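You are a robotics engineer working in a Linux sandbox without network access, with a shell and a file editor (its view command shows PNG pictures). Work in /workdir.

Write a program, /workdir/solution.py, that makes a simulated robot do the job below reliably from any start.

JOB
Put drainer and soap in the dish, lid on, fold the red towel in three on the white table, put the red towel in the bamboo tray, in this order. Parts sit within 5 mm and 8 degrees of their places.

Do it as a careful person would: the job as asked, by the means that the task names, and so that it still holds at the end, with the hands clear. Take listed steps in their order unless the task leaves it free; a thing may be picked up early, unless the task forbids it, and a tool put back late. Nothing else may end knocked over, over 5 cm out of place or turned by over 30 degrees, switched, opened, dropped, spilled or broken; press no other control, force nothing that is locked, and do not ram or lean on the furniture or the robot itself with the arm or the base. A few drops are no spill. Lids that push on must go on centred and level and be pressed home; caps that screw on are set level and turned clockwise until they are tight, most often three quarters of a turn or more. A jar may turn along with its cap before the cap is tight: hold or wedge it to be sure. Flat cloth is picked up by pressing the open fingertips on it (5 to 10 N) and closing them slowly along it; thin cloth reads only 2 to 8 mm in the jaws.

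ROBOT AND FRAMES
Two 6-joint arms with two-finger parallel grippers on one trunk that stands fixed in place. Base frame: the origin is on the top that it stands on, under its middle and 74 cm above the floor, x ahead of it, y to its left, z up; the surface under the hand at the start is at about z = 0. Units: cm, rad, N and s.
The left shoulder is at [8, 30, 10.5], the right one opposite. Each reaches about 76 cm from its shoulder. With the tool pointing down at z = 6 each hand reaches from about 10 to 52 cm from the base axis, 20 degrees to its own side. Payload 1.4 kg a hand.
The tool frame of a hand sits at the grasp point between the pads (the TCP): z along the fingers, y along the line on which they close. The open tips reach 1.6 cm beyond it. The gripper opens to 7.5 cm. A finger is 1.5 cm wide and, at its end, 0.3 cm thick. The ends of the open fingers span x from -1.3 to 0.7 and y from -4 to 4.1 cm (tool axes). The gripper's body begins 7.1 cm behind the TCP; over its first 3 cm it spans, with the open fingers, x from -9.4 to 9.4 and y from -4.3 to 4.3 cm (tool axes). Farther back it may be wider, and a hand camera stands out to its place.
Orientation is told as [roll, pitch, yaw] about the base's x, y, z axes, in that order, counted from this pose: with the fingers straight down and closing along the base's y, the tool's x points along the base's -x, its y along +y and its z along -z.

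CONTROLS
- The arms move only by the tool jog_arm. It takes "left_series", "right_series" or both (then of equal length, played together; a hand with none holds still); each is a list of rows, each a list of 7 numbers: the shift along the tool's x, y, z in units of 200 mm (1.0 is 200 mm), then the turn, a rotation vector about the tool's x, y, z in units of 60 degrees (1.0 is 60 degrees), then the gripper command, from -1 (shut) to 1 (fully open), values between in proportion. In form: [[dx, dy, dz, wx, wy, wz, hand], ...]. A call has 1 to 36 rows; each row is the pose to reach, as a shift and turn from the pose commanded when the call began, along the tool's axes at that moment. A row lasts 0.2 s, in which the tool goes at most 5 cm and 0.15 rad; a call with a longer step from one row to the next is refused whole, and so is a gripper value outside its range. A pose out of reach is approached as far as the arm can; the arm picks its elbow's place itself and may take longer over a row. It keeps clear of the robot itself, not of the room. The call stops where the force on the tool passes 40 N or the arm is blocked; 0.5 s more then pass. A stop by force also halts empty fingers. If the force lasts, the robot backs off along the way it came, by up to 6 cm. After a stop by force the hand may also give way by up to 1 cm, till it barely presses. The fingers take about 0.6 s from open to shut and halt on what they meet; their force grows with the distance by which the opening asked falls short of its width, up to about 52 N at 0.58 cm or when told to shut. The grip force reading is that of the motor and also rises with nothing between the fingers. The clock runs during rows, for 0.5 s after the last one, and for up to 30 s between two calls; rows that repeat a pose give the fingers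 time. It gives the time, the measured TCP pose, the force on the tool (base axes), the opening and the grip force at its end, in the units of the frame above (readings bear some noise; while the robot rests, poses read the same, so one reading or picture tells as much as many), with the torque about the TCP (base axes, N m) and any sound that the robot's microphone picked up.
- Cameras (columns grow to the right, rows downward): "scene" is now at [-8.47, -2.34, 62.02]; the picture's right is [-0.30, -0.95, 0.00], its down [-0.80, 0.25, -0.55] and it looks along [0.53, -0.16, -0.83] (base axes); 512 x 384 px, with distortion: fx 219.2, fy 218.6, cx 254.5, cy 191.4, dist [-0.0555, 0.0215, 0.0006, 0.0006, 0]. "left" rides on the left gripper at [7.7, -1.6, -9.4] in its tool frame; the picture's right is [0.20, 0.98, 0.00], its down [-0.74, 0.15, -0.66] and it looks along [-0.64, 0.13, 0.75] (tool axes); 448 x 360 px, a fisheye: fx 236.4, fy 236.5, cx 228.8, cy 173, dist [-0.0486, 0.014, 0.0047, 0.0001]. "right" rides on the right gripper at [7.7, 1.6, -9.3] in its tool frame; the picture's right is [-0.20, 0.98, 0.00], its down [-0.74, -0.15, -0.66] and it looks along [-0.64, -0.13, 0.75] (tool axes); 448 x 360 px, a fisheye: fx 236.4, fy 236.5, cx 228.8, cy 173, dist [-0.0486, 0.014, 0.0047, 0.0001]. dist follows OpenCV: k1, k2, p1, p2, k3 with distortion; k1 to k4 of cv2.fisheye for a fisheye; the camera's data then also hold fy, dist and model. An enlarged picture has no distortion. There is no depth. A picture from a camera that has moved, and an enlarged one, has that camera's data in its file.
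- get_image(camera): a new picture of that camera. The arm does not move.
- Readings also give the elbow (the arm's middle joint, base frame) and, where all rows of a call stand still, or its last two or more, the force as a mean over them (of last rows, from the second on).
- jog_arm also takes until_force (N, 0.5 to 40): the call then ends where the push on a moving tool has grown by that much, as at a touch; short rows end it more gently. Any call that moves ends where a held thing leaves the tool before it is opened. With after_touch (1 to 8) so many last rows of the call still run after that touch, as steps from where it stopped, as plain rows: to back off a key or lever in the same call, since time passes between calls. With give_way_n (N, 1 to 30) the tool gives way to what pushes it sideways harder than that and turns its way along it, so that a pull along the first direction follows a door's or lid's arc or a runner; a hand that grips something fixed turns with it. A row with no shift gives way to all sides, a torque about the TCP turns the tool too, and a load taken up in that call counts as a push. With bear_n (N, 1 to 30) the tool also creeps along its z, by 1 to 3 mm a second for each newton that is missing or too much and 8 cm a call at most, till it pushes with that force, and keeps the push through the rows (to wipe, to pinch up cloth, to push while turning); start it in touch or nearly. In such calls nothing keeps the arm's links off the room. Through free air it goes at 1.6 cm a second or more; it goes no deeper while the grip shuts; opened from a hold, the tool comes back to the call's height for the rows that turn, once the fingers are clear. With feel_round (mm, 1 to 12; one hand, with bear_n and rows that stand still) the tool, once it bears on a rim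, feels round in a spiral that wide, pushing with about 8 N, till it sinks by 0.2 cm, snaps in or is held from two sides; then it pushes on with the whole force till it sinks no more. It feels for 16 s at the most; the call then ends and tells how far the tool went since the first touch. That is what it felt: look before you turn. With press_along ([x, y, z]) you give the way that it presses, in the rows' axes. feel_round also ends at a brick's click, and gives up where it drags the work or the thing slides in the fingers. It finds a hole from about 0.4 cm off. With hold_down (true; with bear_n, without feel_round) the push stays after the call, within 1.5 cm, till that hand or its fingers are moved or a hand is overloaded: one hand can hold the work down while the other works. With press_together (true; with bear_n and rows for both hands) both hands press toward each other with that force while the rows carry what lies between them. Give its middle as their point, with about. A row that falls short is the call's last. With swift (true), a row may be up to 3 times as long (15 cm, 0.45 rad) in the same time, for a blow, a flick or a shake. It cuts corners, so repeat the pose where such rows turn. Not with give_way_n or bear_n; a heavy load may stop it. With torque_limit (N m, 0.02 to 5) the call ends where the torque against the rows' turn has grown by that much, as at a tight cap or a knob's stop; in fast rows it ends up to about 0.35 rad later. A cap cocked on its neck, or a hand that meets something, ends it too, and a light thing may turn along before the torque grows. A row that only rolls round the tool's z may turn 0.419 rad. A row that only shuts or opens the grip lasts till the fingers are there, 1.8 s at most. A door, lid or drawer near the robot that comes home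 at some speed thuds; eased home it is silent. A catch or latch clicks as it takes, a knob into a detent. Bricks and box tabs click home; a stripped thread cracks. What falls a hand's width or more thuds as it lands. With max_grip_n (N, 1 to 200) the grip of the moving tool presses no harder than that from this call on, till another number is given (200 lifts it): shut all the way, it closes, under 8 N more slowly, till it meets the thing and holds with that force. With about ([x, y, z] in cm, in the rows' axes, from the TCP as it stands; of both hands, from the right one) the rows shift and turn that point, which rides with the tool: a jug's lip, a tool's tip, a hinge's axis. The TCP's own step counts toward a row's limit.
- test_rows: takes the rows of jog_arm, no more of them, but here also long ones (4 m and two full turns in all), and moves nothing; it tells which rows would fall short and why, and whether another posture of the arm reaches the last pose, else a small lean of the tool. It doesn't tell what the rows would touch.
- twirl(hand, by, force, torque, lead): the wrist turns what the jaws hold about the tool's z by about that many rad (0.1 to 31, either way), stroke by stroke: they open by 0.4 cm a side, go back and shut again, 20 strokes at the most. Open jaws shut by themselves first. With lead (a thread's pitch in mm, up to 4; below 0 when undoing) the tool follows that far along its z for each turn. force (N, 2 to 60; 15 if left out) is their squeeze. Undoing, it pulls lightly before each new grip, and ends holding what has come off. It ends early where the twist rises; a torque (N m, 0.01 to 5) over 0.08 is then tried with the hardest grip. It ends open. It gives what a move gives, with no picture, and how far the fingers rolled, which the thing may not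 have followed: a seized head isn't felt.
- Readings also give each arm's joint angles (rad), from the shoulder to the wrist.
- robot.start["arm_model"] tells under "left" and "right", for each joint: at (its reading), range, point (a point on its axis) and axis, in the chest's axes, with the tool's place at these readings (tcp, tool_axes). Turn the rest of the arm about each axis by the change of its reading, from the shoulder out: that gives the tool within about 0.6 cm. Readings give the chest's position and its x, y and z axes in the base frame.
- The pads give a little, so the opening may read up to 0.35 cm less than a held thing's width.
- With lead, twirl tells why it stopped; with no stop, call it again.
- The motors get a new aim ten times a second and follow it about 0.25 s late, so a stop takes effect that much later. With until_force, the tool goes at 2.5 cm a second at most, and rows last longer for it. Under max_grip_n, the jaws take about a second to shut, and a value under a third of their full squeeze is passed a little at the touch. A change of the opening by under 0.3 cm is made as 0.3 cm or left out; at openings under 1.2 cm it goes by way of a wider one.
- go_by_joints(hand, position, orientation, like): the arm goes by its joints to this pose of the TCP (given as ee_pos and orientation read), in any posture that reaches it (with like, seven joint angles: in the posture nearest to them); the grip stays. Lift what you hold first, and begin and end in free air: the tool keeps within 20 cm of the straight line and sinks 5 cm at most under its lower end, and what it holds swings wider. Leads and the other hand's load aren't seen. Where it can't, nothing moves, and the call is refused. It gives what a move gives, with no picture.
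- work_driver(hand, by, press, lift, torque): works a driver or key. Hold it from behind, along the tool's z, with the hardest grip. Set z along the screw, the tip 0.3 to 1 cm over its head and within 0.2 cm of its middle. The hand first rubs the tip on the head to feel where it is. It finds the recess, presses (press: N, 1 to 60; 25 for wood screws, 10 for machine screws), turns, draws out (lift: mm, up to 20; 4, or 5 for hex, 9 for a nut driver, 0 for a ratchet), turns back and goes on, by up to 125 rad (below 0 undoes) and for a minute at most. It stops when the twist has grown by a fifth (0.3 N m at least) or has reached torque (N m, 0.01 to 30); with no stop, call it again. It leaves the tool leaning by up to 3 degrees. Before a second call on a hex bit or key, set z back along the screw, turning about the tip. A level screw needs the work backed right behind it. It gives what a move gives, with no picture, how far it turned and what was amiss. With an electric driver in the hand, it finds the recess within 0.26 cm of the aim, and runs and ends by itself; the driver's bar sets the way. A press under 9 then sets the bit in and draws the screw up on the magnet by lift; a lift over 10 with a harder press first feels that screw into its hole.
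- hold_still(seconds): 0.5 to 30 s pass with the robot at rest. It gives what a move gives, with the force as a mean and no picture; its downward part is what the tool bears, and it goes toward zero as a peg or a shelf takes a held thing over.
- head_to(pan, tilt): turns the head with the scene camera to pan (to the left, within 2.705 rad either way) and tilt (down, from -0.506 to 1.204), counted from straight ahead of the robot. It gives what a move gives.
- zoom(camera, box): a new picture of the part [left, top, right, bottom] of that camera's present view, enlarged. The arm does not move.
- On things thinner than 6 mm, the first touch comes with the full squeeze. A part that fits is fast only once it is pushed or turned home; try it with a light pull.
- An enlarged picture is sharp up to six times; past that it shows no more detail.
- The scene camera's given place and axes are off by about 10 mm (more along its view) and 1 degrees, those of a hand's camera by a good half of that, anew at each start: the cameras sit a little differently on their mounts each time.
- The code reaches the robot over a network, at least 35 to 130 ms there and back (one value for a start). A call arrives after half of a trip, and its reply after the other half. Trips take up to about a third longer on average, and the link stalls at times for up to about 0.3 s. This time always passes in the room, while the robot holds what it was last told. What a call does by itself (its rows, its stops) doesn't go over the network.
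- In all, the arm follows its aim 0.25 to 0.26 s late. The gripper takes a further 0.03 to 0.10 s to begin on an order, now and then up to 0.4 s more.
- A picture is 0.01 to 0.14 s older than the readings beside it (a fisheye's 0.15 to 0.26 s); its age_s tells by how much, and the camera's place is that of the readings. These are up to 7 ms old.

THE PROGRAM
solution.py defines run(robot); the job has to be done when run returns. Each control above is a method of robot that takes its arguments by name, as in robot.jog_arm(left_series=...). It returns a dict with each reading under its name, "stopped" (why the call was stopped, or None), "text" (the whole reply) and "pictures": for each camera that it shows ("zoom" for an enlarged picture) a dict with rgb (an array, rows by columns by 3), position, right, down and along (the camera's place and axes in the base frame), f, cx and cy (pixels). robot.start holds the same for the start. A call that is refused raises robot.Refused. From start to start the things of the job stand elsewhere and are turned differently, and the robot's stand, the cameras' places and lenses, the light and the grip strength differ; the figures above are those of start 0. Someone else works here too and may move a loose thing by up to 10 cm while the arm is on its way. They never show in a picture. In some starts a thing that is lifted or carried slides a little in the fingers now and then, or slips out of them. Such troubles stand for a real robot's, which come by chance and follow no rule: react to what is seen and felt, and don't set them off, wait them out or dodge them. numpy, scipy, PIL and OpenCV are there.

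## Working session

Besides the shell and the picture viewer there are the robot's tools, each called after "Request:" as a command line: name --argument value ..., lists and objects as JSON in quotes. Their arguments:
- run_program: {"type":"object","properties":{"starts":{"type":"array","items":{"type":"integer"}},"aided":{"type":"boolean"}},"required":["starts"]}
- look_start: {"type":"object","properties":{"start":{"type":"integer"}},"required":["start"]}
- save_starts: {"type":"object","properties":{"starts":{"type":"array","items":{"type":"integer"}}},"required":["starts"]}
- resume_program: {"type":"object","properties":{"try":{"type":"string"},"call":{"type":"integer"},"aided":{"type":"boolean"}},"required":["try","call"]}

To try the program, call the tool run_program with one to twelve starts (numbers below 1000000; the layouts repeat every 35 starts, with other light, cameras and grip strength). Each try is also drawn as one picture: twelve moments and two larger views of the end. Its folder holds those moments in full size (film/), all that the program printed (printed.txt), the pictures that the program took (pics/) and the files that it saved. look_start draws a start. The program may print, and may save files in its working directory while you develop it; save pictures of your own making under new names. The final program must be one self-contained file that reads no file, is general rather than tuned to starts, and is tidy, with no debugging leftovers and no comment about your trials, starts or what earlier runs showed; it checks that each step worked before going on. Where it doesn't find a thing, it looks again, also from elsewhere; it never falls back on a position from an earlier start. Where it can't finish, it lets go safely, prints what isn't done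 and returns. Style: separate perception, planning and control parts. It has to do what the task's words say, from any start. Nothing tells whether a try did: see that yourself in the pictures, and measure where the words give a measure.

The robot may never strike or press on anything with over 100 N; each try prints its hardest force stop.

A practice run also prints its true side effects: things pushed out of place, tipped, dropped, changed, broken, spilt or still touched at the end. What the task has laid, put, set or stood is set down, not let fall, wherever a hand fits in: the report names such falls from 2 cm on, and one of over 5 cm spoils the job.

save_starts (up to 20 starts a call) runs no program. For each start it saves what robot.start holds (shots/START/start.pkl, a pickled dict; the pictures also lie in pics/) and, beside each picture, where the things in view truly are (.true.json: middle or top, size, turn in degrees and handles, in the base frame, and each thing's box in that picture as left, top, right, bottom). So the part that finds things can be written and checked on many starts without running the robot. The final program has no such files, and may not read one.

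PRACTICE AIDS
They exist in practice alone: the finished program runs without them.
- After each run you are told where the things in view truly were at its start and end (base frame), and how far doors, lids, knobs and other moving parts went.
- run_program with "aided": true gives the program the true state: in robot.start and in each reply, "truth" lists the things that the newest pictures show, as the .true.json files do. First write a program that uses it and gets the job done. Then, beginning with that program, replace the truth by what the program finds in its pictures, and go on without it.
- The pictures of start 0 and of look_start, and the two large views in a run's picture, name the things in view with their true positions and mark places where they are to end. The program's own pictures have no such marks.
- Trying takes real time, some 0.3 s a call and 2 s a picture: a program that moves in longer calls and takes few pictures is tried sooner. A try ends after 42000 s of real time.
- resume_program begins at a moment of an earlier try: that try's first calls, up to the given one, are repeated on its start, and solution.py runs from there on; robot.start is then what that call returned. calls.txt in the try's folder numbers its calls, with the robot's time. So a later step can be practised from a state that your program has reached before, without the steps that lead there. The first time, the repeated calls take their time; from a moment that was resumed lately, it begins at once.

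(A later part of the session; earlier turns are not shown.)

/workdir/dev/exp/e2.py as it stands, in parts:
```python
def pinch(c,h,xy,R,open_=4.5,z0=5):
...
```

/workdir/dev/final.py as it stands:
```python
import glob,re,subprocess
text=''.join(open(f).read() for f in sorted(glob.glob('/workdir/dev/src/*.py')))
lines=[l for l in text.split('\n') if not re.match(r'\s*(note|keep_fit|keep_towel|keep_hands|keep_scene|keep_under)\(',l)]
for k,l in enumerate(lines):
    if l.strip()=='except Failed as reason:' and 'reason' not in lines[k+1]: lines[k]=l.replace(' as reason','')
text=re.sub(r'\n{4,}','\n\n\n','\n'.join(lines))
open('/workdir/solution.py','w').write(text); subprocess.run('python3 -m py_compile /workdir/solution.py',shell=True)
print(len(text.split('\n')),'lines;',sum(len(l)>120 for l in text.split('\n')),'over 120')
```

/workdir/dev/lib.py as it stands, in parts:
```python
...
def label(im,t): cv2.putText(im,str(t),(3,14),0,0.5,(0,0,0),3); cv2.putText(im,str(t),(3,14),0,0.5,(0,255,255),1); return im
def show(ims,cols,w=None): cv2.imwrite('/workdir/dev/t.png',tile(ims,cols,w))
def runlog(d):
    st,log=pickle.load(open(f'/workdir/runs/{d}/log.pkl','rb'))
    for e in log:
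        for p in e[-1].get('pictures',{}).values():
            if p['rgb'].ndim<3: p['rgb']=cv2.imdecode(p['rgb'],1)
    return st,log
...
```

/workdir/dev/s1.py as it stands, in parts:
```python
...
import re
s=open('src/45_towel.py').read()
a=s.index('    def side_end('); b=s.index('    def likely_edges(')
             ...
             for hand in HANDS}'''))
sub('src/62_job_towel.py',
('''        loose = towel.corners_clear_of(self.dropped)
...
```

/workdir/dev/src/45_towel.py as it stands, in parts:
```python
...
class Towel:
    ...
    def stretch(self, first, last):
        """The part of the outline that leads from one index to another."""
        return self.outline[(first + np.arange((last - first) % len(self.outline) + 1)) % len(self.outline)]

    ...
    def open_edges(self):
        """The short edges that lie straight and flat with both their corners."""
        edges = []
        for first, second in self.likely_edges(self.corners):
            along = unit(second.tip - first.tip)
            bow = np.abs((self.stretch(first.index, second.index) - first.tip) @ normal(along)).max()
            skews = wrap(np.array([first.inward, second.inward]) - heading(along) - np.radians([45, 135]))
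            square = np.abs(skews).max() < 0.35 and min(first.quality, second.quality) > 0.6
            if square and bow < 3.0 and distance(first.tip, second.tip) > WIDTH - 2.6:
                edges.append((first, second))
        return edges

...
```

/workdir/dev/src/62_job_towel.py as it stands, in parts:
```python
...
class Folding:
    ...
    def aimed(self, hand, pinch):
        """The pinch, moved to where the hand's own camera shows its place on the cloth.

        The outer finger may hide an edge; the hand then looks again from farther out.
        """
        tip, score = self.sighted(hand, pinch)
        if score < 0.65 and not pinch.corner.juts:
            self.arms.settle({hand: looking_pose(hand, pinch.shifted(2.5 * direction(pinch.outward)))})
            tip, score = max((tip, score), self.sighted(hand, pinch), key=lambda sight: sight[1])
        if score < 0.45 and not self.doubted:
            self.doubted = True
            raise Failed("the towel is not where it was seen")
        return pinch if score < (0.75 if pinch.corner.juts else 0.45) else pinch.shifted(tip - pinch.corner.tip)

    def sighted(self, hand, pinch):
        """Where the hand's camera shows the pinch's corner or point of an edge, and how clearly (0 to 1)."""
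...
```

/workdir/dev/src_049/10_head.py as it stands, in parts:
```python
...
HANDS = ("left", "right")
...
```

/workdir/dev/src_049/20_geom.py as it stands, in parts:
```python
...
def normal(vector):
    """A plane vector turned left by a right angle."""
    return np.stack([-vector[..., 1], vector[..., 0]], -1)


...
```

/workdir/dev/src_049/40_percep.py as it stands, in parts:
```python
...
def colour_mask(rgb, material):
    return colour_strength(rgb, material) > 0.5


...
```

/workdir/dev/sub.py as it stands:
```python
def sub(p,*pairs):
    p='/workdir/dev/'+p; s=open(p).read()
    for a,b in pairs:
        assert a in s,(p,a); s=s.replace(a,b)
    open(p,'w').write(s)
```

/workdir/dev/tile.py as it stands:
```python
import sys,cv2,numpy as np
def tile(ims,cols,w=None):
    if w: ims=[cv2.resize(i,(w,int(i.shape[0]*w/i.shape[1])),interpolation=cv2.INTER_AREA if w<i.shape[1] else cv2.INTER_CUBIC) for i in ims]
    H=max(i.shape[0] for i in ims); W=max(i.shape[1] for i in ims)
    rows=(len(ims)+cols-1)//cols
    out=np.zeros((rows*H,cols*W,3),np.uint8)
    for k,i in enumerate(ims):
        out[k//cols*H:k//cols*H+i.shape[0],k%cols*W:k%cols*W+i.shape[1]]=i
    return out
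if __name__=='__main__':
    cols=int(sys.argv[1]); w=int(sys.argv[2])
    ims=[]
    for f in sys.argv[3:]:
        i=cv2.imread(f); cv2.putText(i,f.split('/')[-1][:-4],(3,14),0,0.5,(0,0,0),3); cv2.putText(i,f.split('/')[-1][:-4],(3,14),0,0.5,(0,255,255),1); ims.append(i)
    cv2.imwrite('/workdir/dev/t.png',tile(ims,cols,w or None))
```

```bash
cd /workdir/dev && grep -E "failed|fold site|touch down|T look|lower edge|lifted" ../runs/051_start1041/out.txt | cut -c1-140 | head -22; python3 - <<'E'
from sub import sub
sub('src/45_towel.py',
('''            bow = np.abs((self.stretch(first.index, second.index) - first.tip) @ normal(along)).max()
''','''            dents = (self.stretch(first.index, second.index) - first.tip) @ normal(along)
'''),
("if square and bow < 3.0 and distance","if square and dents.min() > -3.0 and dents.max() < 1.7 and distance"))
sub('src/62_job_towel.py',
('''            tip, score = max((tip, score), self.sighted(hand, pinch), key=lambda sight: sight[1])
        if score < 0.45 and not self.doubted:''','''            tip, score = self.sighted(hand, pinch)
        doubtful, sure = (0.45, 0.75) if pinch.corner.juts else (0.35, 0.35)
        if score < doubtful and not self.doubted:'''),
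("pinch if score < (0.75 if pinch.corner.juts else 0.45) else","pinch if score < sure else"))
E
python3 - <<'E'
exec(open('/workdir/dev/lib.py').read())
import re
st,log=runlog('051_start1041'); txt=open('/workdir/runs/051_start1041/out.txt').read(); ims=[]
for c in sorted(set(map(int,re.findall(r'^(\d+) \S+ (?:lower edge|towel \[)',txt,re.M))))[:10]:
    ims.append(label(cv2.resize(np.ascontiguousarray(log[c-1][-1]['pictures']['zoom']['rgb'][...,::-1]),(320,240)),c))
show(ims,5)
E
```

```text
97 82s/197 T look [[63.7,17.4,0.6],[49.8,25.3,0.3],[42.3,27.7,3.6],[48.5,5.8,0.3]] 0.25 6.00
105 107s/289 lifted {left:0.43,right:0.40}
116 132s/402 T look [[44.0,12.7,0.3],[44.4,41.1,0.3],[37.1,39.9,0.8],[26.3,16.7,3.4]] 0.49 5.10
116 132s/406 fold site [26.0,30.0,-0.17] 4.86
124 156s/458 lifted {left:0.46,right:0.36}
128 168s/520 lower edge [26.0,30.0,-0.17] [30.75,37.0,-0.32] 30.47 0.93 0.73
132 177s/568 lower edge [26.0,30.0,-0.17] [30.65,37.3,-0.33] 30.59 0.91 0.71
136 187s/614 lower edge [26.0,30.0,-0.17] [31.0,36.95,-0.34] 29.97 0.82 0.70
140 196s/660 lower edge [26.0,30.0,-0.17] [30.95,37.2,-0.33] 30.40 0.92 0.72
140 196s/660 failed the towel's lower edge does not lie straight
151 219s/746 T look [[23.1,15.7,0.3],[33.6,37.2,2.4],[54.0,43.6,0.6],[47.0,15.0,0.6]] 0.63 3.70
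159 241s/794 lifted {left:0.40,right:0.40}
170 266s/887 T look [[46.3,8.1,0.3],[54.8,36.5,0.4],[26.6,45.1,2.1],[17.9,17.3,2.2]] 0.66 2.50
170 266s/891 fold site [24.0,30.0,0.0] 4.67
178 290s/947 lifted {left:0.36,right:0.36}
182 303s/1017 lower edge [24.0,30.0,0.0] [22.3,30.3,0.0] 29.80 0.95 0.92
182 303s/1017 touch down 6.49 5.60
185 308s/1036 lower edge [22.3,30.3,0.0] [22.2,30.4,0.0] 29.60 0.96 0.90
195 326s/1098 T look [[37.8,16.2,2.4],[36.8,45.1,2.6],[22.3,44.9,0.3],[22.0,15.3,0.3]] 0.35 3.00
212 349s/1141 T look [[37.8,16.2,2.4],[36.8,45.1,2.6],[22.3,44.9,0.3],[22.0,15.3,0.3]] 0.35 3.00
222 369s/1210 lifted {left:0.96,right:1.02}
235 389s/1303 T look [[59.4,1.5,3.1],[61.3,30.7,2.5],[49.9,31.6,0.9],[44.6,3.4,0.9]] 0.34 3.50
```

View /workdir/dev/t.png

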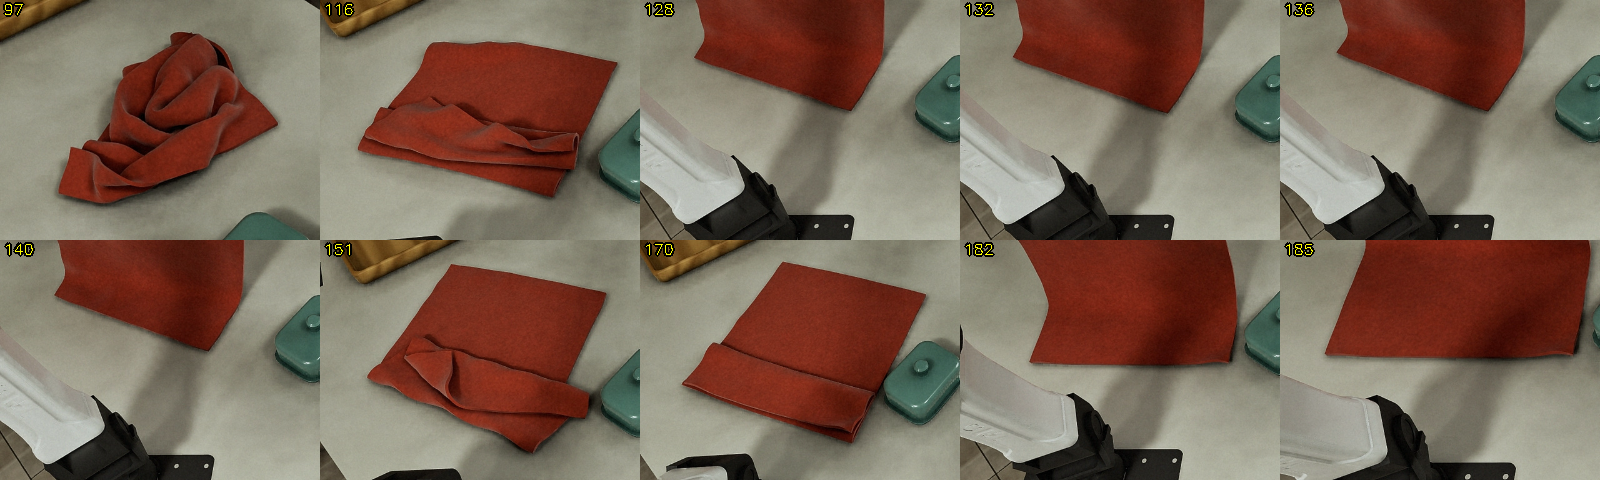

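```bash
cd /workdir/dev && python3 final.py && python3 unused.py && cp ../solution.py final_052.py && cp -r src src_052; grep -nE "note\(|keep_|truth|SPY|open\(|imwrite|start [0-9]" ../solution.py | head; grep -n "#" ../solution.py | grep -v "=====" | cut -c1-170 | head -60
```

```text
2888 lines; 0 over 120
UNDEFINED follow 370 ROW_SHIFT
UNDEFINED follow 370 ROW_TURN
[]
[(1516, 'def footprint(shape, pose, margin=0.3):'), (1547, 'feet = footprint(shape, (places, rots))'), (1621, 'return Obstacles(scene, without=(shape,)).gap(*footprint(shape, (at_height(position, -20.0) + shifts, rot), 0.'), (2887, 'print("Not done: " + "; ".join(undone) + "." if undone else "The job is done.")')]
28:# Geometry and the model of the arms
45:# Spheres that cover an arm: link (0 base, 1 upper arm, 2 forearm, 3 wrist, 4 tool), place in its frame, radius.
308:# Control
322:        self.unsure = set()  # the hands whose command is known only from their readings
470:# Perception: cameras and colours
563:# Each material's hue, how far that may stray (degrees), and its least saturation in the shade and in glare.
771:# Perception: rigid things
967:# Perception: the scene
977:# The share of its outline that has to agree before a thing can't be mistaken; the lid's is much like the dish's.
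989:    failed_grips: list = field(default_factory=list)  # places on the tray's rim, in the tray's frame
1130:# Perception: the towel
1340:# Planning
1448:# Planning: moving the parts
1664:# Planning: handling the towel
1666:# The hands work abreast along the heading of a site. A stroke is a list of legs, each played without a stop, and a leg
1667:# is a list of marks (ahead, height) for the fingertips.
1712:RANKS = [0, 3, 10, 30, 60]  # which of the sites, sorted by cost, are worked out in full
1716:# The cost of swinging the tool about the held edge, about the line of travel and about the vertical.
2043:# Planning: the tray
2045:# Only two hands keep the folded towel flat, and one of them can't reach the tray where it stands. So the tray is slid
2046:# to a berth, which is a site that heads across it toward the robot, and is slid back with the towel in it.
2218:# The job: getting about and looking round
2311:# The job: the soap dish
2529:# The job: the towel
2600:        self.hold, self.yaw = None, 0.0  # how the hands hold the towel, and abreast of which heading
2601:        self.dropped = []  # where they last let go of it
2602:        self.folded = None  # once it is folded: the heading toward its lowest edge
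2603:        self.head = None  # where the head's camera saw it from
2604:        self.doubted = False  # whether a hand's camera has just failed to find it
2830:# The job as a whole
```

Request:
run_program --starts '[604,605,606,607,608,609,610,611,612,613,614,615]'

```text
start 604: the program ran to its end; ended at 355 s after 271 calls; force stops 0; side effects: none; picture: runs/052_start604/film.png
truly, at the start (base frame, cm): teal soap dish middle [41.8, -15.7, 0.7], turned 109.0 degrees; slatted soap drainer middle [50.6, -37.3, 0.7], turned 159.0 degrees; purple soap bar middle [55.2, -19.0, 1.0], turned 115.0 degrees; teal china lid middle [25.2, -30.7, 3.2], turned -128.0 degrees; red towel middle [34.5, 7.0, 2.0], its own corners [[43.5, 17.7, 0.3], [29.3, 11.6, 0.3], [24.9, 7.8, 3.2], [45.0, -2.6, 0.3]], 28% lying open; white table top [28.2, 8.1, 0.0], turned 92.0 degrees; bamboo tray inside top [34.6, 44.5, 0.6], turned 87.0 degrees; bamboo tray middle [34.6, 44.5, 1.4], turned 87.0 degrees
truly, at the end (base frame, cm): teal soap dish middle [41.8, -15.7, 0.7], turned 109.0 degrees; teal china lid middle [41.9, -15.7, 3.7], turned -72.0 degrees; red towel middle [30.9, 46.4, 1.6], its own corners [[15.8, 39.1, 0.9], [44.7, 38.0, 1.6], [46.6, 53.5, 0.9], [17.7, 55.0, 0.9]], 36% lying open; white table top [28.2, 8.1, 0.0], turned 92.0 degrees; bamboo tray inside top [33.1, 44.9, 0.6], turned 91.0 degrees
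The job is done.

start 605: the program ran to its end; ended at 317 s after 243 calls; force stops 0; side effects: none; picture: runs/052_start605/film.png
truly, at the start (base frame, cm): teal soap dish middle [48.6, -33.4, 0.7], turned -10.0 degrees; slatted soap drainer middle [56.7, -14.0, 0.7], turned 60.0 degrees; purple soap bar middle [52.5, 6.5, 1.0], turned -20.0 degrees; teal china lid middle [25.7, -23.4, 3.2], turned -7.0 degrees; red towel middle [33.5, 8.6, 1.9], its own corners [[41.0, 21.0, 0.5], [27.5, 12.1, 0.3], [16.9, -1.7, 2.8], [44.5, 2.0, 0.3]], 28% lying open; white table top [25.1, 8.1, 0.0], turned 100.0 degrees; bamboo tray inside top [31.0, 43.9, 0.6], turned 109.0 degrees; bamboo tray middle [31.0, 43.9, 1.4], turned 109.0 degrees; succulent middle [8.0, -56.8, 5.3], turned 100.0 degrees
truly, at the end (base frame, cm): teal soap dish middle [48.6, -32.9, 0.7], turned -10.0 degrees; teal china lid middle [48.8, -33.2, 3.7], turned -10.0 degrees; red towel middle [31.2, 44.8, 1.6], its own corners [[20.5, 32.5, 1.7], [47.5, 43.2, 2.1], [40.9, 58.2, 0.9], [14.7, 46.6, 0.9]], 35% lying open; white table top [25.1, 8.1, 0.0], turned 100.0 degrees; bamboo tray inside top [31.2, 43.7, 0.6], turned 109.0 degrees
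The job is done.

start 606: the program ran to its end; ended at 810 s after 451 calls; force stops 0; side effects: none; picture: runs/052_start606/film.png
truly, at the start (base frame, cm): teal soap dish middle [34.6, -25.5, 0.7], turned 72.0 degrees; slatted soap drainer middle [49.2, -49.5, 0.7], turned -12.0 degrees; purple soap bar middle [45.3, -29.5, 1.0], turned -122.0 degrees; teal china lid middle [28.7, -46.7, 3.2], turned 32.0 degrees; red towel middle [35.5, -2.6, 2.0], its own corners [[44.3, 8.5, 0.7], [30.2, 1.8, 0.3], [24.2, -3.8, 3.5], [45.8, -10.3, 0.3]], 28% lying open; white table top [29.1, -3.2, 0.0], turned 84.0 degrees; bamboo tray inside top [37.8, 25.1, 0.6], turned 81.0 degrees; bamboo tray middle [37.8, 25.1, 1.4], turned 81.0 degrees; succulent middle [-5.5, -60.7, 5.3], turned 84.0 degrees
truly, at the end (base frame, cm): teal soap dish middle [34.6, -25.5, 0.7], turned 72.0 degrees; teal china lid middle [34.7, -25.7, 3.7], turned 72.0 degrees; red towel middle [39.3, 24.3, 1.8], its own corners [[24.7, 22.4, 0.9], [53.5, 20.2, 0.9], [55.5, 30.3, 0.9], [26.4, 34.9, 1.1]], 34% lying open; white table top [29.1, -3.2, 0.0], turned 84.0 degrees; bamboo tray inside top [38.1, 25.2, 0.6], turned 82.0 degrees; bamboo tray middle [38.1, 25.2, 1.4], turned 82.0 degrees
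The job is done.

start 607: the program ran to its end; ended at 341 s after 303 calls; force stops 0; side effects: none; picture: runs/052_start607/film.png
truly, at the start (base frame, cm): teal soap dish middle [31.3, -19.4, 0.7], turned 164.0 degrees; slatted soap drainer middle [41.5, -44.3, 0.7], turned -56.0 degrees; purple soap bar middle [49.3, -25.2, 1.0], turned 137.0 degrees; teal china lid middle [27.2, -34.6, 3.2], turned 0.0 degrees; red towel middle [31.6, 5.6, 2.0], its own corners [[43.5, 12.9, 0.3], [28.8, 12.0, 0.4], [11.4, 3.5, 0.8], [36.9, -6.1, 0.3]], 30% lying open; white table top [25.0, 4.0, 0.0], turned 78.0 degrees; bamboo tray inside top [41.5, 42.9, 0.6], turned 66.0 degrees; bamboo tray middle [41.5, 42.9, 1.4], turned 66.0 degrees
truly, at the end (base frame, cm): teal soap dish middle [31.3, -19.5, 0.7], turned 164.0 degrees; teal china lid middle [31.3, -19.7, 3.7], turned -16.0 degrees; red towel middle [43.5, 42.5, 1.6], its own corners [[61.4, 43.0, 0.9], [35.3, 57.2, 0.9], [26.4, 43.8, 0.9], [52.3, 32.8, 0.9]], 37% lying open; white table top [25.0, 4.0, 0.0], turned 78.0 degrees; bamboo tray inside top [43.0, 43.0, 0.6], turned 64.0 degrees
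The job is done.

start 608: the program ran to its end; ended at 297 s after 235 calls; force stops 0; side effects: none; picture: runs/052_start608/film.png
truly, at the start (base frame, cm): teal soap dish middle [40.8, -10.2, 0.7], turned 46.0 degrees; slatted soap drainer middle [23.8, -20.0, 0.7], turned -139.0 degrees; purple soap bar middle [31.1, -2.5, 1.0], turned 8.0 degrees; teal china lid middle [24.4, 5.7, 3.2], turned -136.0 degrees; red towel middle [41.0, 24.7, 2.0], its own corners [[53.4, 22.7, 1.7], [41.3, 29.7, 0.3], [22.2, 31.5, 0.3], [39.2, 12.3, 0.5]], 31% lying open; white table top [33.5, 28.7, 0.0], turned 54.0 degrees; bamboo tray inside top [53.1, 50.0, 0.6], turned 34.0 degrees; bamboo tray middle [53.1, 50.0, 1.4], turned 34.0 degrees
truly, at the end (base frame, cm): teal soap dish middle [40.9, -10.2, 0.7], turned 46.0 degrees; teal china lid middle [41.1, -10.3, 3.7], turned -134.0 degrees; red towel middle [51.8, 48.9, 1.6], its own corners [[65.4, 39.9, 3.5], [50.4, 64.9, 1.3], [37.8, 56.1, 0.9], [54.5, 34.0, 0.9]], 33% lying open; white table top [33.5, 28.7, 0.0], turned 54.0 degrees; bamboo tray inside top [53.0, 49.3, 0.6], turned 33.0 degrees
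The job is done.

start 609: the program ran to its end; ended at 279 s after 214 calls; force stops 0; side effects: none; picture: runs/052_start609/film.png
truly, at the start (base frame, cm): teal soap dish middle [30.6, -2.9, 0.7], turned -41.0 degrees; slatted soap drainer middle [23.9, -24.2, 0.7], turned -176.0 degrees; purple soap bar middle [37.5, -14.3, 1.0], turned 139.0 degrees; teal china lid middle [10.6, 6.8, 3.2], turned -64.0 degrees; red towel middle [49.3, 19.3, 2.0], its own corners [[61.2, 23.9, 0.3], [48.6, 26.5, 0.3], [40.8, 25.8, 2.6], [51.7, 6.0, 0.3]], 27% lying open; white table top [41.8, 23.9, 0.0], turned 36.0 degrees; bamboo tray inside top [66.5, 40.6, 0.6], turned 29.0 degrees; bamboo tray middle [66.5, 40.6, 1.4], turned 29.0 degrees
truly, at the end (base frame, cm): teal soap dish middle [30.6, -2.9, 0.7], turned -41.0 degrees; teal china lid middle [30.8, -2.8, 3.7], turned -41.0 degrees; red towel middle [66.1, 38.3, 1.6], its own corners [[77.8, 27.8, 2.7], [65.6, 54.1, 1.9], [53.2, 47.2, 0.9], [66.3, 22.7, 0.9]], 35% lying open; white table top [41.8, 23.9, 0.0], turned 36.0 degrees; bamboo tray inside top [67.5, 39.3, 0.6], turned 28.0 degrees
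The job is done.

start 610: the program ran to its end; ended at 305 s after 245 calls; force stops 0; side effects: none; picture: runs/052_start610/film.png
truly, at the start (base frame, cm): teal soap dish middle [33.1, -3.9, 0.7], turned 49.0 degrees; slatted soap drainer middle [33.8, -18.1, 0.7], turned -114.0 degrees; purple soap bar middle [19.1, 7.4, 1.0], turned 137.0 degrees; teal china lid middle [17.1, -12.9, 3.2], turned -118.0 degrees; red towel middle [41.1, 22.0, 2.0], its own corners [[55.2, 18.4, 0.8], [43.4, 28.8, 0.3], [26.9, 34.8, 4.1], [38.3, 9.1, 0.3]], 29% lying open; white table top [36.2, 25.1, 0.0], turned 46.0 degrees; bamboo tray middle [62.5, 46.9, 1.4], turned 65.0 degrees
truly, at the end (base frame, cm): teal soap dish middle [33.9, -4.8, 0.7], turned 43.0 degrees; teal china lid middle [33.9, -5.1, 3.7], turned -137.0 degrees; red towel middle [62.6, 45.5, 1.7], its own corners [[80.0, 43.7, 1.4], [54.7, 59.5, 0.9], [46.0, 44.8, 0.9], [74.3, 40.4, 0.9]], 34% lying open; white table top [36.2, 25.1, 0.0], turned 46.0 degrees; bamboo tray inside top [62.0, 46.5, 0.6], turned 61.0 degrees
The job is done.

start 611: the program ran to its end; ended at 315 s after 236 calls; force stops 0; side effects: none; picture: runs/052_start611/film.png
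truly, at the start (base frame, cm): teal soap dish middle [52.3, -30.6, 0.7], turned -28.0 degrees; slatted soap drainer middle [53.8, -47.9, 0.7], turned 170.0 degrees; purple soap bar middle [37.4, -28.9, 1.0], turned 54.0 degrees; teal china lid middle [19.3, -42.3, 3.2], turned -130.0 degrees; red towel middle [39.3, -2.5, 1.9], its own corners [[53.2, 2.3, 0.6], [37.6, 4.6, 0.4], [19.8, -0.4, 2.4], [43.8, -15.2, 0.3]], 30% lying open; white table top [30.2, -5.4, 0.0], turned 92.0 degrees; bamboo tray inside top [39.8, 25.7, 0.6], turned 77.0 degrees; bamboo tray middle [39.8, 25.7, 1.4], turned 77.0 degrees; succulent middle [4.3, -67.3, 5.3], turned 92.0 degrees
truly, at the end (base frame, cm): teal soap dish middle [52.0, -31.1, 0.7], turned -29.0 degrees; teal china lid middle [52.1, -31.1, 3.7], turned -30.0 degrees; red towel middle [41.7, 25.1, 1.5], its own corners [[57.7, 30.5, 1.6], [28.5, 34.4, 1.0], [26.2, 19.2, 1.1], [54.9, 15.8, 0.9]], 34% lying open; white table top [30.2, -5.4, 0.0], turned 92.0 degrees; bamboo tray inside top [40.9, 26.0, 0.6], turned 80.0 degrees; bamboo tray middle [40.9, 26.0, 1.4], turned 80.0 degrees
The job is done.

start 612: the program ran to its end; ended at 301 s after 228 calls; force stops 0; side effects: none; picture: runs/052_start612/film.png
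truly, at the start (base frame, cm): teal soap dish middle [44.0, -26.3, 0.7], turned 109.0 degrees; slatted soap drainer middle [39.0, -44.6, 0.7], turned -94.0 degrees; purple soap bar middle [55.0, -30.2, 1.0], turned -86.0 degrees; teal china lid middle [18.9, -24.1, 3.2], turned 73.0 degrees; red towel middle [35.1, 3.8, 1.9], its own corners [[47.3, 11.3, 0.3], [31.4, 10.0, 0.3], [24.4, 6.3, 3.0], [42.2, -7.6, 0.3]], 27% lying open; white table top [31.4, 3.9, 0.0], turned 76.0 degrees; bamboo tray inside top [48.7, 39.8, 0.6], turned 66.0 degrees; bamboo tray middle [48.7, 39.8, 1.4], turned 66.0 degrees
truly, at the end (base frame, cm): teal soap dish middle [43.7, -26.4, 0.7], turned 108.0 degrees; teal china lid middle [43.8, -26.3, 3.7], turned 108.0 degrees; red towel middle [47.3, 38.7, 1.5], its own corners [[64.3, 38.6, 1.7], [38.3, 52.8, 0.9], [31.1, 37.7, 1.0], [56.7, 25.8, 0.9]], 35% lying open; white table top [31.4, 3.9, 0.0], turned 76.0 degrees; bamboo tray inside top [47.9, 39.5, 0.6], turned 66.0 degrees
The job is done.

start 613: the program ran to its end; ended at 880 s after 466 calls; force stops 1, the hardest at 40 N; side effects: none; picture: runs/052_start613/film.png
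truly, at the start (base frame, cm): teal soap dish middle [18.1, 5.5, 0.7], turned -46.0 degrees; slatted soap drainer middle [27.9, -25.8, 0.7], turned -3.0 degrees; purple soap bar middle [34.7, -7.1, 1.0], turned 20.0 degrees; teal china lid middle [15.6, -14.8, 3.2], turned 23.0 degrees; red towel middle [42.0, 17.7, 1.9], its own corners [[54.4, 25.1, 0.5], [39.0, 24.3, 0.3], [31.1, 19.7, 2.8], [49.9, 6.6, 0.3]], 29% lying open; white table top [29.5, 22.6, 0.0], turned 56.0 degrees; bamboo tray inside top [54.7, 51.1, 0.6], turned 65.0 degrees; bamboo tray middle [54.7, 51.1, 1.4], turned 65.0 degrees
truly, at the end (base frame, cm): teal soap dish middle [17.6, 4.5, 0.7], turned -38.0 degrees; teal china lid middle [17.7, 4.2, 3.7], turned -38.0 degrees; red towel middle [54.6, 49.5, 1.7], its own corners [[71.3, 50.5, 2.1], [43.9, 61.7, 0.9], [39.1, 46.0, 0.9], [65.6, 39.6, 0.9]], 33% lying open; white table top [29.5, 22.6, 0.0], turned 56.0 degrees; bamboo tray inside top [54.8, 50.5, 0.6], turned 63.0 degrees
The job is done.

start 614: the program ran to its end; ended at 300 s after 237 calls; force stops 0; side effects: none; picture: runs/052_start614/film.png
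truly, at the start (base frame, cm): teal soap dish middle [51.2, -31.8, 0.7], turned -11.0 degrees; slatted soap drainer middle [56.8, -16.9, 0.7], turned -13.0 degrees; purple soap bar middle [47.9, -8.7, 1.0], turned 28.0 degrees; teal china lid middle [23.1, -9.0, 3.2], turned 31.0 degrees; red towel middle [32.6, 6.8, 2.0], its own corners [[42.2, 16.8, 0.3], [27.6, 11.5, 0.3], [21.4, 7.6, 3.1], [41.1, -3.2, 0.3]], 27% lying open; white table top [29.0, 11.7, 0.0], turned 92.0 degrees; bamboo tray inside top [29.4, 52.0, 0.6], turned 85.0 degrees; bamboo tray middle [29.4, 52.0, 1.4], turned 85.0 degrees; succulent middle [3.3, -50.3, 5.3], turned 92.0 degrees
truly, at the end (base frame, cm): teal soap dish middle [51.2, -31.7, 0.7], turned -11.0 degrees; teal china lid middle [51.4, -31.9, 3.7], turned -11.0 degrees; red towel middle [28.0, 52.2, 1.5], its own corners [[44.3, 57.8, 2.1], [15.2, 62.5, 0.9], [12.9, 46.2, 0.9], [40.6, 44.5, 2.3]], 34% lying open; white table top [29.0, 11.7, 0.0], turned 92.0 degrees; bamboo tray inside top [28.8, 52.3, 0.6], turned 84.0 degrees
The job is done.

start 615: the program ran to its end; ended at 272 s after 221 calls; force stops 0; side effects: none; picture: runs/052_start615/film.png
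truly, at the start (base frame, cm): teal soap dish middle [32.2, -30.3, 0.7], turned 65.0 degrees; slatted soap drainer middle [31.1, -15.0, 0.7], turned 143.0 degrees; purple soap bar middle [48.9, -24.0, 1.0], turned -141.0 degrees; teal china lid middle [14.5, -16.6, 3.2], turned 128.0 degrees; red towel middle [40.0, 8.0, 2.0], its own corners [[49.0, 19.9, 1.8], [35.3, 14.0, 0.3], [21.0, 0.7, 0.3], [49.7, -1.9, 0.5]], 33% lying open; white table top [25.4, 9.1, 0.0], turned 78.0 degrees; bamboo tray inside top [45.1, 45.5, 0.6], turned 69.0 degrees; bamboo tray middle [45.1, 45.5, 1.4], turned 69.0 degrees
truly, at the end (base frame, cm): teal soap dish middle [32.7, -30.5, 0.7], turned 65.0 degrees; teal china lid middle [32.8, -30.6, 3.7], turned 65.0 degrees; red towel middle [44.3, 45.4, 1.4], its own corners [[60.8, 47.5, 2.3], [33.2, 57.4, 1.8], [28.2, 40.5, 0.9], [56.0, 33.0, 1.0]], 36% lying open; white table top [25.4, 9.1, 0.0], turned 78.0 degrees; bamboo tray inside top [44.9, 45.6, 0.6], turned 70.0 degrees
The job is done.
```

```bash
cd /workdir/dev && cat t91.py; ls ../runs/052_start610/pics | grep -v json | tail -32 | tr '\n' ' '; ls ../runs/052_start610/film; tail -5 ../runs/052_start610/calls.txt | cut -c1-150
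```

```text
# towel pictures of a clean run: t91.py RUNDIR [first-index]
from lib import *
d='/workdir/runs/'+sys.argv[1]+'/pics/'; ims=[]
for f in sorted(glob.glob(d+'*.png')):
    k=int(os.path.basename(f)[:3])
    if k<int(sys.argv[2]): continue
    im=cv2.imread(f); red=colour_mask(im[...,::-1].astype(np.float32)/255,'red').mean()
    if red>0.07 and 'scene' not in f: ims.append(label(cv2.resize(im,(400,300)),os.path.basename(f)))
print(len(ims)); show(ims[:25],5)
195_scene.png 196_zoom.png 197_zoom.png 198_scene.png 199_zoom.png 201_left.png 215_scene.png 216_zoom.png 217_zoom.png 218_scene.png 219_zoom.png 223_left.png 224_right.png 234_scene.png 235_zoom.png 242_scene.png 243_zoom.png 244_zoom.png 245_scene.png 246_zoom.png 247_scene.png 248_zoom.png 250_left.png 264_scene.png 265_zoom.png 266_scene.png 267_zoom.png 268_zoom.png 269_scene.png 270_zoom.png 271_scene.png 272_zoom.png 00_0s.png
01_25s.png
02_50s.png
03_74s.png
04_103s.png
05_133s.png
06_176s.png
07_214s.png
08_276s.png
09_280s.png
10_304s.png
11_305s.png
241 304.7 s zoom
242 304.9 s get_image
243 305.0 s zoom
244 305.2 s get_image
245 305.3 s zoom
```

```bash
cd /workdir/dev && cat > t107.py <<'E'
# clean runs: stack before the carry, head check, end: t107.py RUNPREFIX
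from lib import *
ims=[]
for d in sorted(glob.glob(f'/workdir/runs/{sys.argv[1]}_*')):
    F=sorted(glob.glob(d+'/pics/*.png')); kind=[f.split('_')[-1][:-4] for f in F]
    red=lambda f: colour_mask(cv2.imread(f)[...,::-1].astype(np.float32)/255,'red').mean()
    r=max(k for k in range(len(F)-2) if kind[k] in HANDS and kind[k+1]=='scene' and any(kind[j]=='right' for j in range(k-2,k+1)))
    a=r
    while kind[a] in HANDS: a-=1
    e=max(k for k in range(len(F)-5,len(F)) if kind[k]=='zoom' and red(F[k])>0.07)
    for k in (a,r+2,e): ims.append(label(cv2.resize(cv2.imread(F[k]),(300,225)),d[-3:]+' '+os.path.basename(F[k])[:3]))
show(ims,6)
E
python3 t107.py 052
```

```text
(no output)
```

View /workdir/dev/t.png

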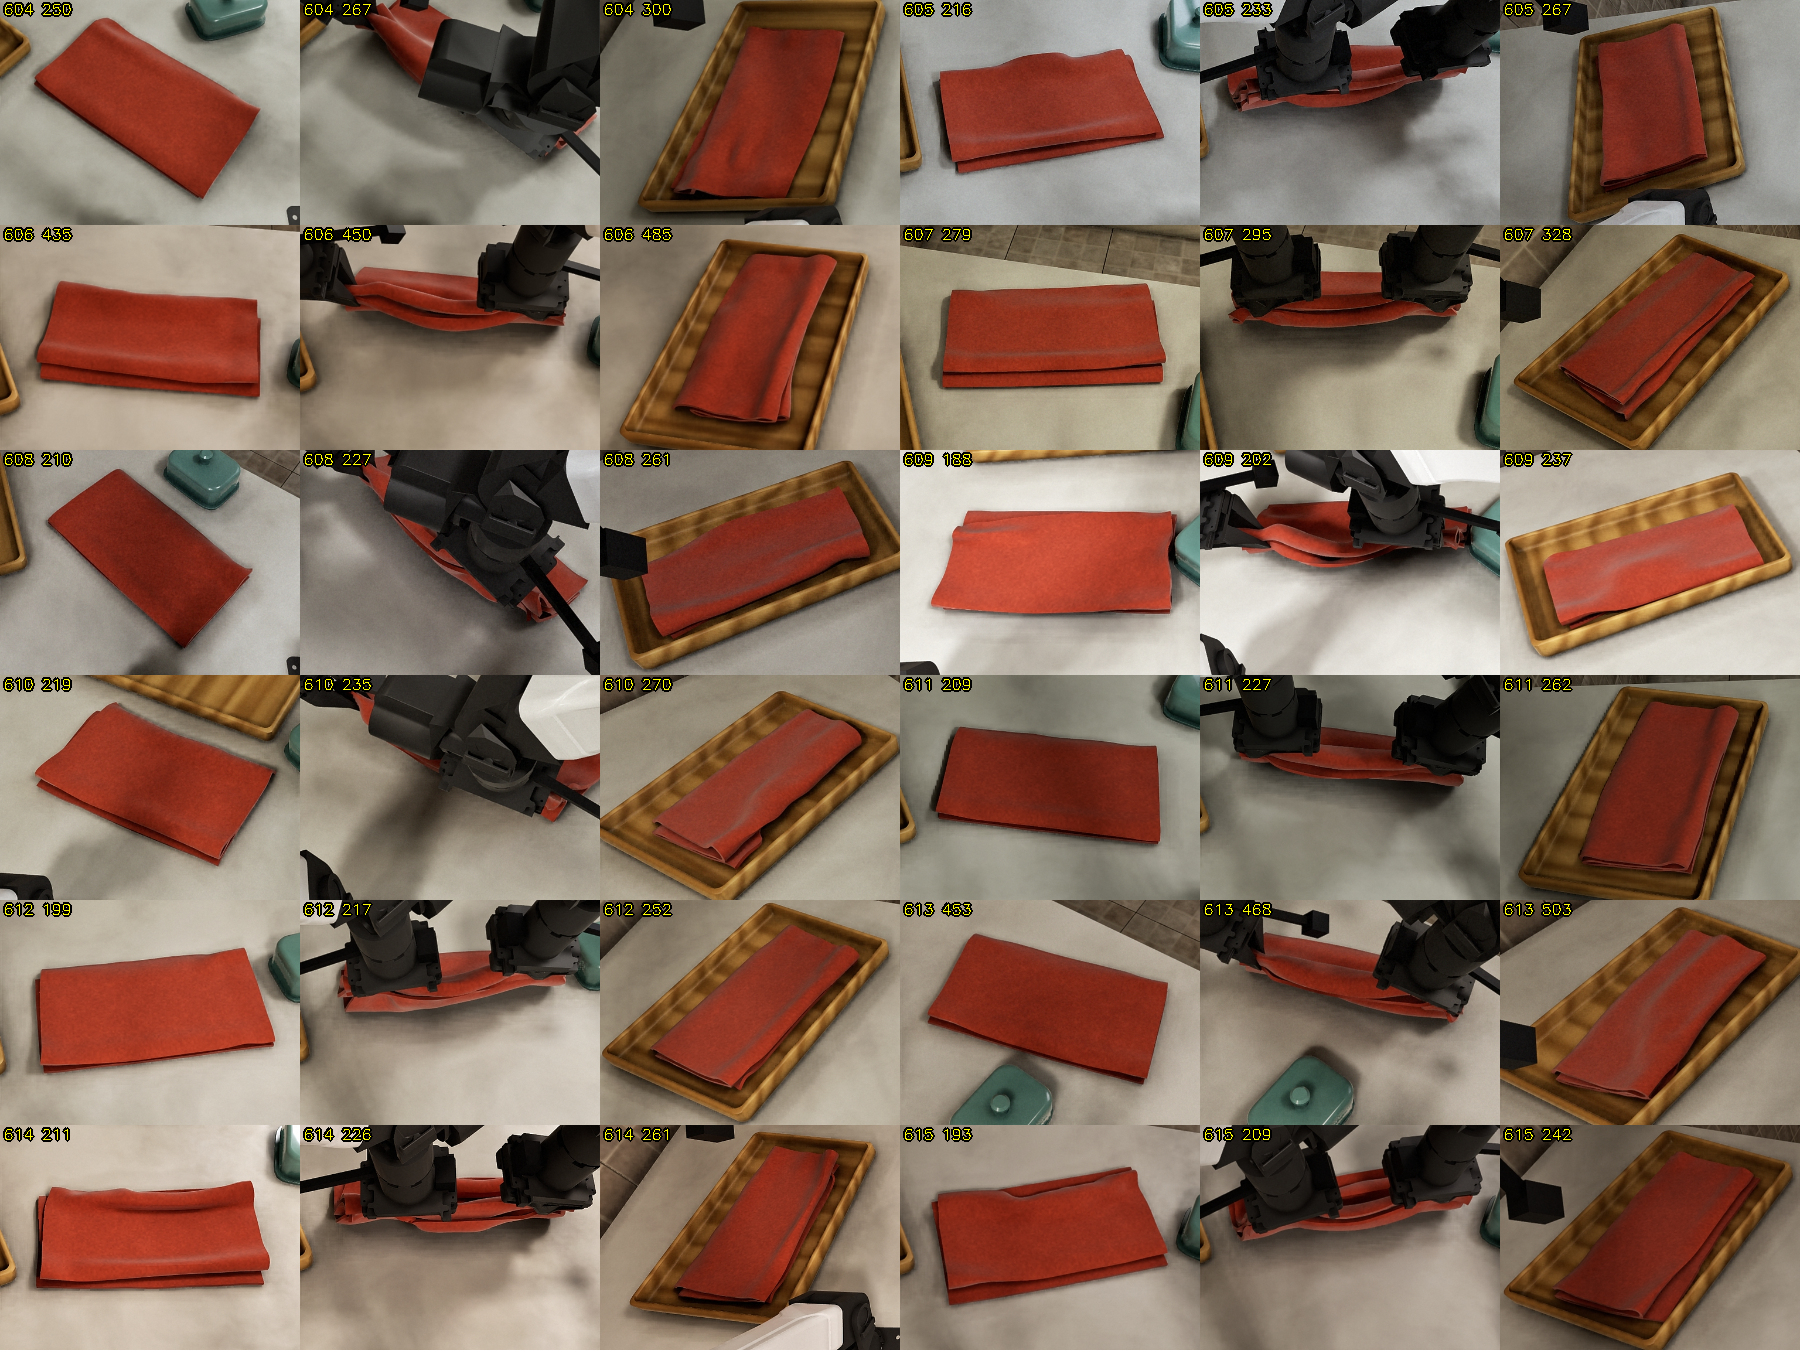

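```bash
cd /workdir/dev; ls ../runs/052_start610; cat > t108.py <<'E'
import glob,re,json,sys,numpy as np
np.set_printoptions(precision=1,suppress=True,linewidth=150)
for f in sorted(glob.glob('/workdir/runs/0[3-9]*/out.txt')):
    if f.split('/')[-2]<sys.argv[1]: continue
    L=open(f).read().split('\n'); idx=[k for k,l in enumerate(L) if ' lifted ' in l]
    st=[k for k,l in enumerate(L) if ' stow ' in l]
    if not idx or not st or st[-1]>idx[-1]: continue
    C=lambda l:np.array(json.loads(re.search(r'\[\[.*\]\]',l)[0]))
    b=[l for l in L[:st[-1]] if ' T look' in l]; a=[l for l in L[idx[-1]:] if ' T look' in l]; u=[l for l in L[idx[-1]:] if ' T under' in l]
    if not a or not b: continue
    b,a=C(b[-1]),C(a[0]); low=(2,3) if b[2:,0].mean()<b[:2,0].mean() else (0,1); low=sorted(low,key=lambda k:-b[k,1])
    d=lambda c:np.array([np.linalg.norm((c[k]-c[3-k])[:2]) for k in low])
    print(f.split('/')[-2],d(b),d(a)-d(b),L[idx[-1]].split()[-1],C(u[-1])[low,2] if u else '')
E
python3 t108.py 030
```

```text
calls.txt
film
film.png
pics
printed.txt
solution.py
030_start36 [13.6 17.5] [ 0.4 -0.1] {left:0.78,right:0.78} 
030_start40 [16.5 17.7] [ 0.2 -0.3] {left:0.83,right:0.83} 
030_start44 [16.7 14. ] [-0.4  2.9] {left:0.86,right:0.86} 
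030_start47 [16.7 15.9] [ 0.6 -3.9] {left:0.78,right:0.81} 
030_start49 [13.4 13.1] [-1.3 -3.7] {left:0.78,right:0.99} 
030_start52 [16.8 16.4] [-0.6 -3.1] {left:0.92,right:0.78} 
030_start54 [14.  15.2] [ 0.9 -2.1] {left:0.93,right:1.02} 
030_start56 [16.6 16.6] [-0.4  0.2] {left:0.80,right:0.84} 
030_start59 [15.7 16.7] [ 0.6 -3.5] {left:0.84,right:0.80} 
030_start61 [13.1 13.9] [ 2.6 -0.7] {left:0.74,right:0.97} 
030_start66 [16.4 12.3] [-1.   2.2] {left:0.98,right:0.99} 
032_start68 [16.8 14.8] [-0.6 -0.7] {left:0.84,right:1.07} 
032_start70 [16.4 15.3] [ 0.8 -0.5] {left:0.81,right:0.87} 
032_start72 [16.3 14.2] [ 0.4 -0.3] {left:0.87,right:0.78} 
032_start73 [16.6 16.3] [ 0.6 -2.6] {left:0.79,right:0.97} 
032_start74 [16.  16.9] [ 1.  -3.1] {left:0.80,right:0.80} 
032_start76 [13.3 10.9] [-0.3  7.7] {left:0.86,right:0.99} 
032_start77 [14.  16.8] [-1. -2.] {left:0.91,right:0.80} 
032_start78 [16.7 13.4] [ 1.4 -0.5] {left:0.81,right:0.75} 
032_start80 [14.4 16.5] [ 0.5 -0.6] {left:1.30} 
032_start83 [16.2 14.1] [-0.1 -2.2] {left:1.05,right:0.84} 
032_start85 [17.9 14.9] [ 0.5 -2.9] {left:0.82,right:0.84} 
042_start421 [15.1 14. ] [ 0.8 -0.1] {left:0.92,right:0.88} 
042_start422 [16.8 16.3] [-0.1 -1.4] {left:0.83,right:1.05} 
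042_start423 [17.4 17.5] [ 0.2 -2.7] {left:1.06,right:0.79} 
042_start426 [16.1 15. ] [ 0.  -3.1] {left:0.84,right:0.80} 
042_start445 [14.6 15.3] [ 5.4 -2.8] {left:1.08,right:1.15} 
042_start446 [17.6 16.7] [ 0.8 -0. ] {left:0.80,right:0.82} 
050_start1017 [16.9 16.5] [-0.7 -1.1] {left:0.99,right:0.91} [6.3 5.3]
050_start1018 [14.3 12.8] [-0.4 -0.9] {left:0.95} [6.2 5.2]
050_start1019 [13.5 13.6] [ 0.6 -1.2] {right:0.97} [6.2 5.3]
050_start1023 [16.9 16.2] [ 0.3 -4.2] {left:0.82,right:0.85} [6.1 4.5]
050_start1027 [11.  12.9] [ 0.9 -2.8] {right:0.94} [5.7 5.7]
050_start1028 [12.9 11. ] [-1.1  2. ] {left:0.80,right:1.04} [4.9 6.9]
050_start1030 [14.9 12.1] [0.3 4.2] {left:1.09,right:0.83} 
050_start1035 [16.4 16.1] [ 0.3 -1.7] {left:1.06,right:1.02} [6.5 5.3]
050_start1041 [16.8 16.7] [-0.1 -1. ] {left:0.99,right:0.86} [5.6 5.8]
050_start1042 [10.9 10.3] [-1.7 -2.8] {left:0.93,right:1.05} [4.5 4.7]
050_start1046 [14.3 13.3] [-2.3 -1.4] {left:0.97} [6.1 4.7]
050_start1047 [16.7 16.3] [ 0.1 -2.5] {left:0.78,right:1.09} [4.8 5.8]
051_start1030 [16.9 12.5] [-5.2  0.2] {left:1.00} [5.4 3. ]
051_start1041 [14.5 15.8] [-3.1 -0.9] {left:0.96,right:1.02} [5.9 7.3]
051_start1058 [13.9 11.3] [-1.1 -0.8] {left:0.96} [5.6 5.6]
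051_start1064 [11.7 11.6] [-3.2  0.8] {left:0.82,right:1.00} [4.6 4.3]
051_start1065 [19.8 15.9] [ 0.1 -4.1] {left:0.81,right:0.95} [6.  1.7]
051_start1071 [15.8 15.3] [-0.4 -0.8] {left:1.05,right:0.81} [5.4 5.4]
051_start1076 [14.4 13.2] [-0.5 -0.5] {left:1.04,right:0.82} [4.9 5.7]
051_start1077 [16.3 12.8] [-0.9  0.4] {left:1.15,right:0.90} [5.4 4. ]
051_start1098 [16.1 15.4] [-1.  -3.6] {left:1.01,right:1.03} [5.7 6. ]
051_start1110 [17.1 17.1] [-0.3 -1.2] {left:0.99,right:1.14} [4.5 6.5]
051_start1116 [16.9 14.9] [-0.8 -2.5] {left:0.94,right:1.06} [7.3 3.8]
051_start1134 [14.2 14.2] [-0.1 -1.8] {left:0.84,right:0.81} [5.1 5. ]
```

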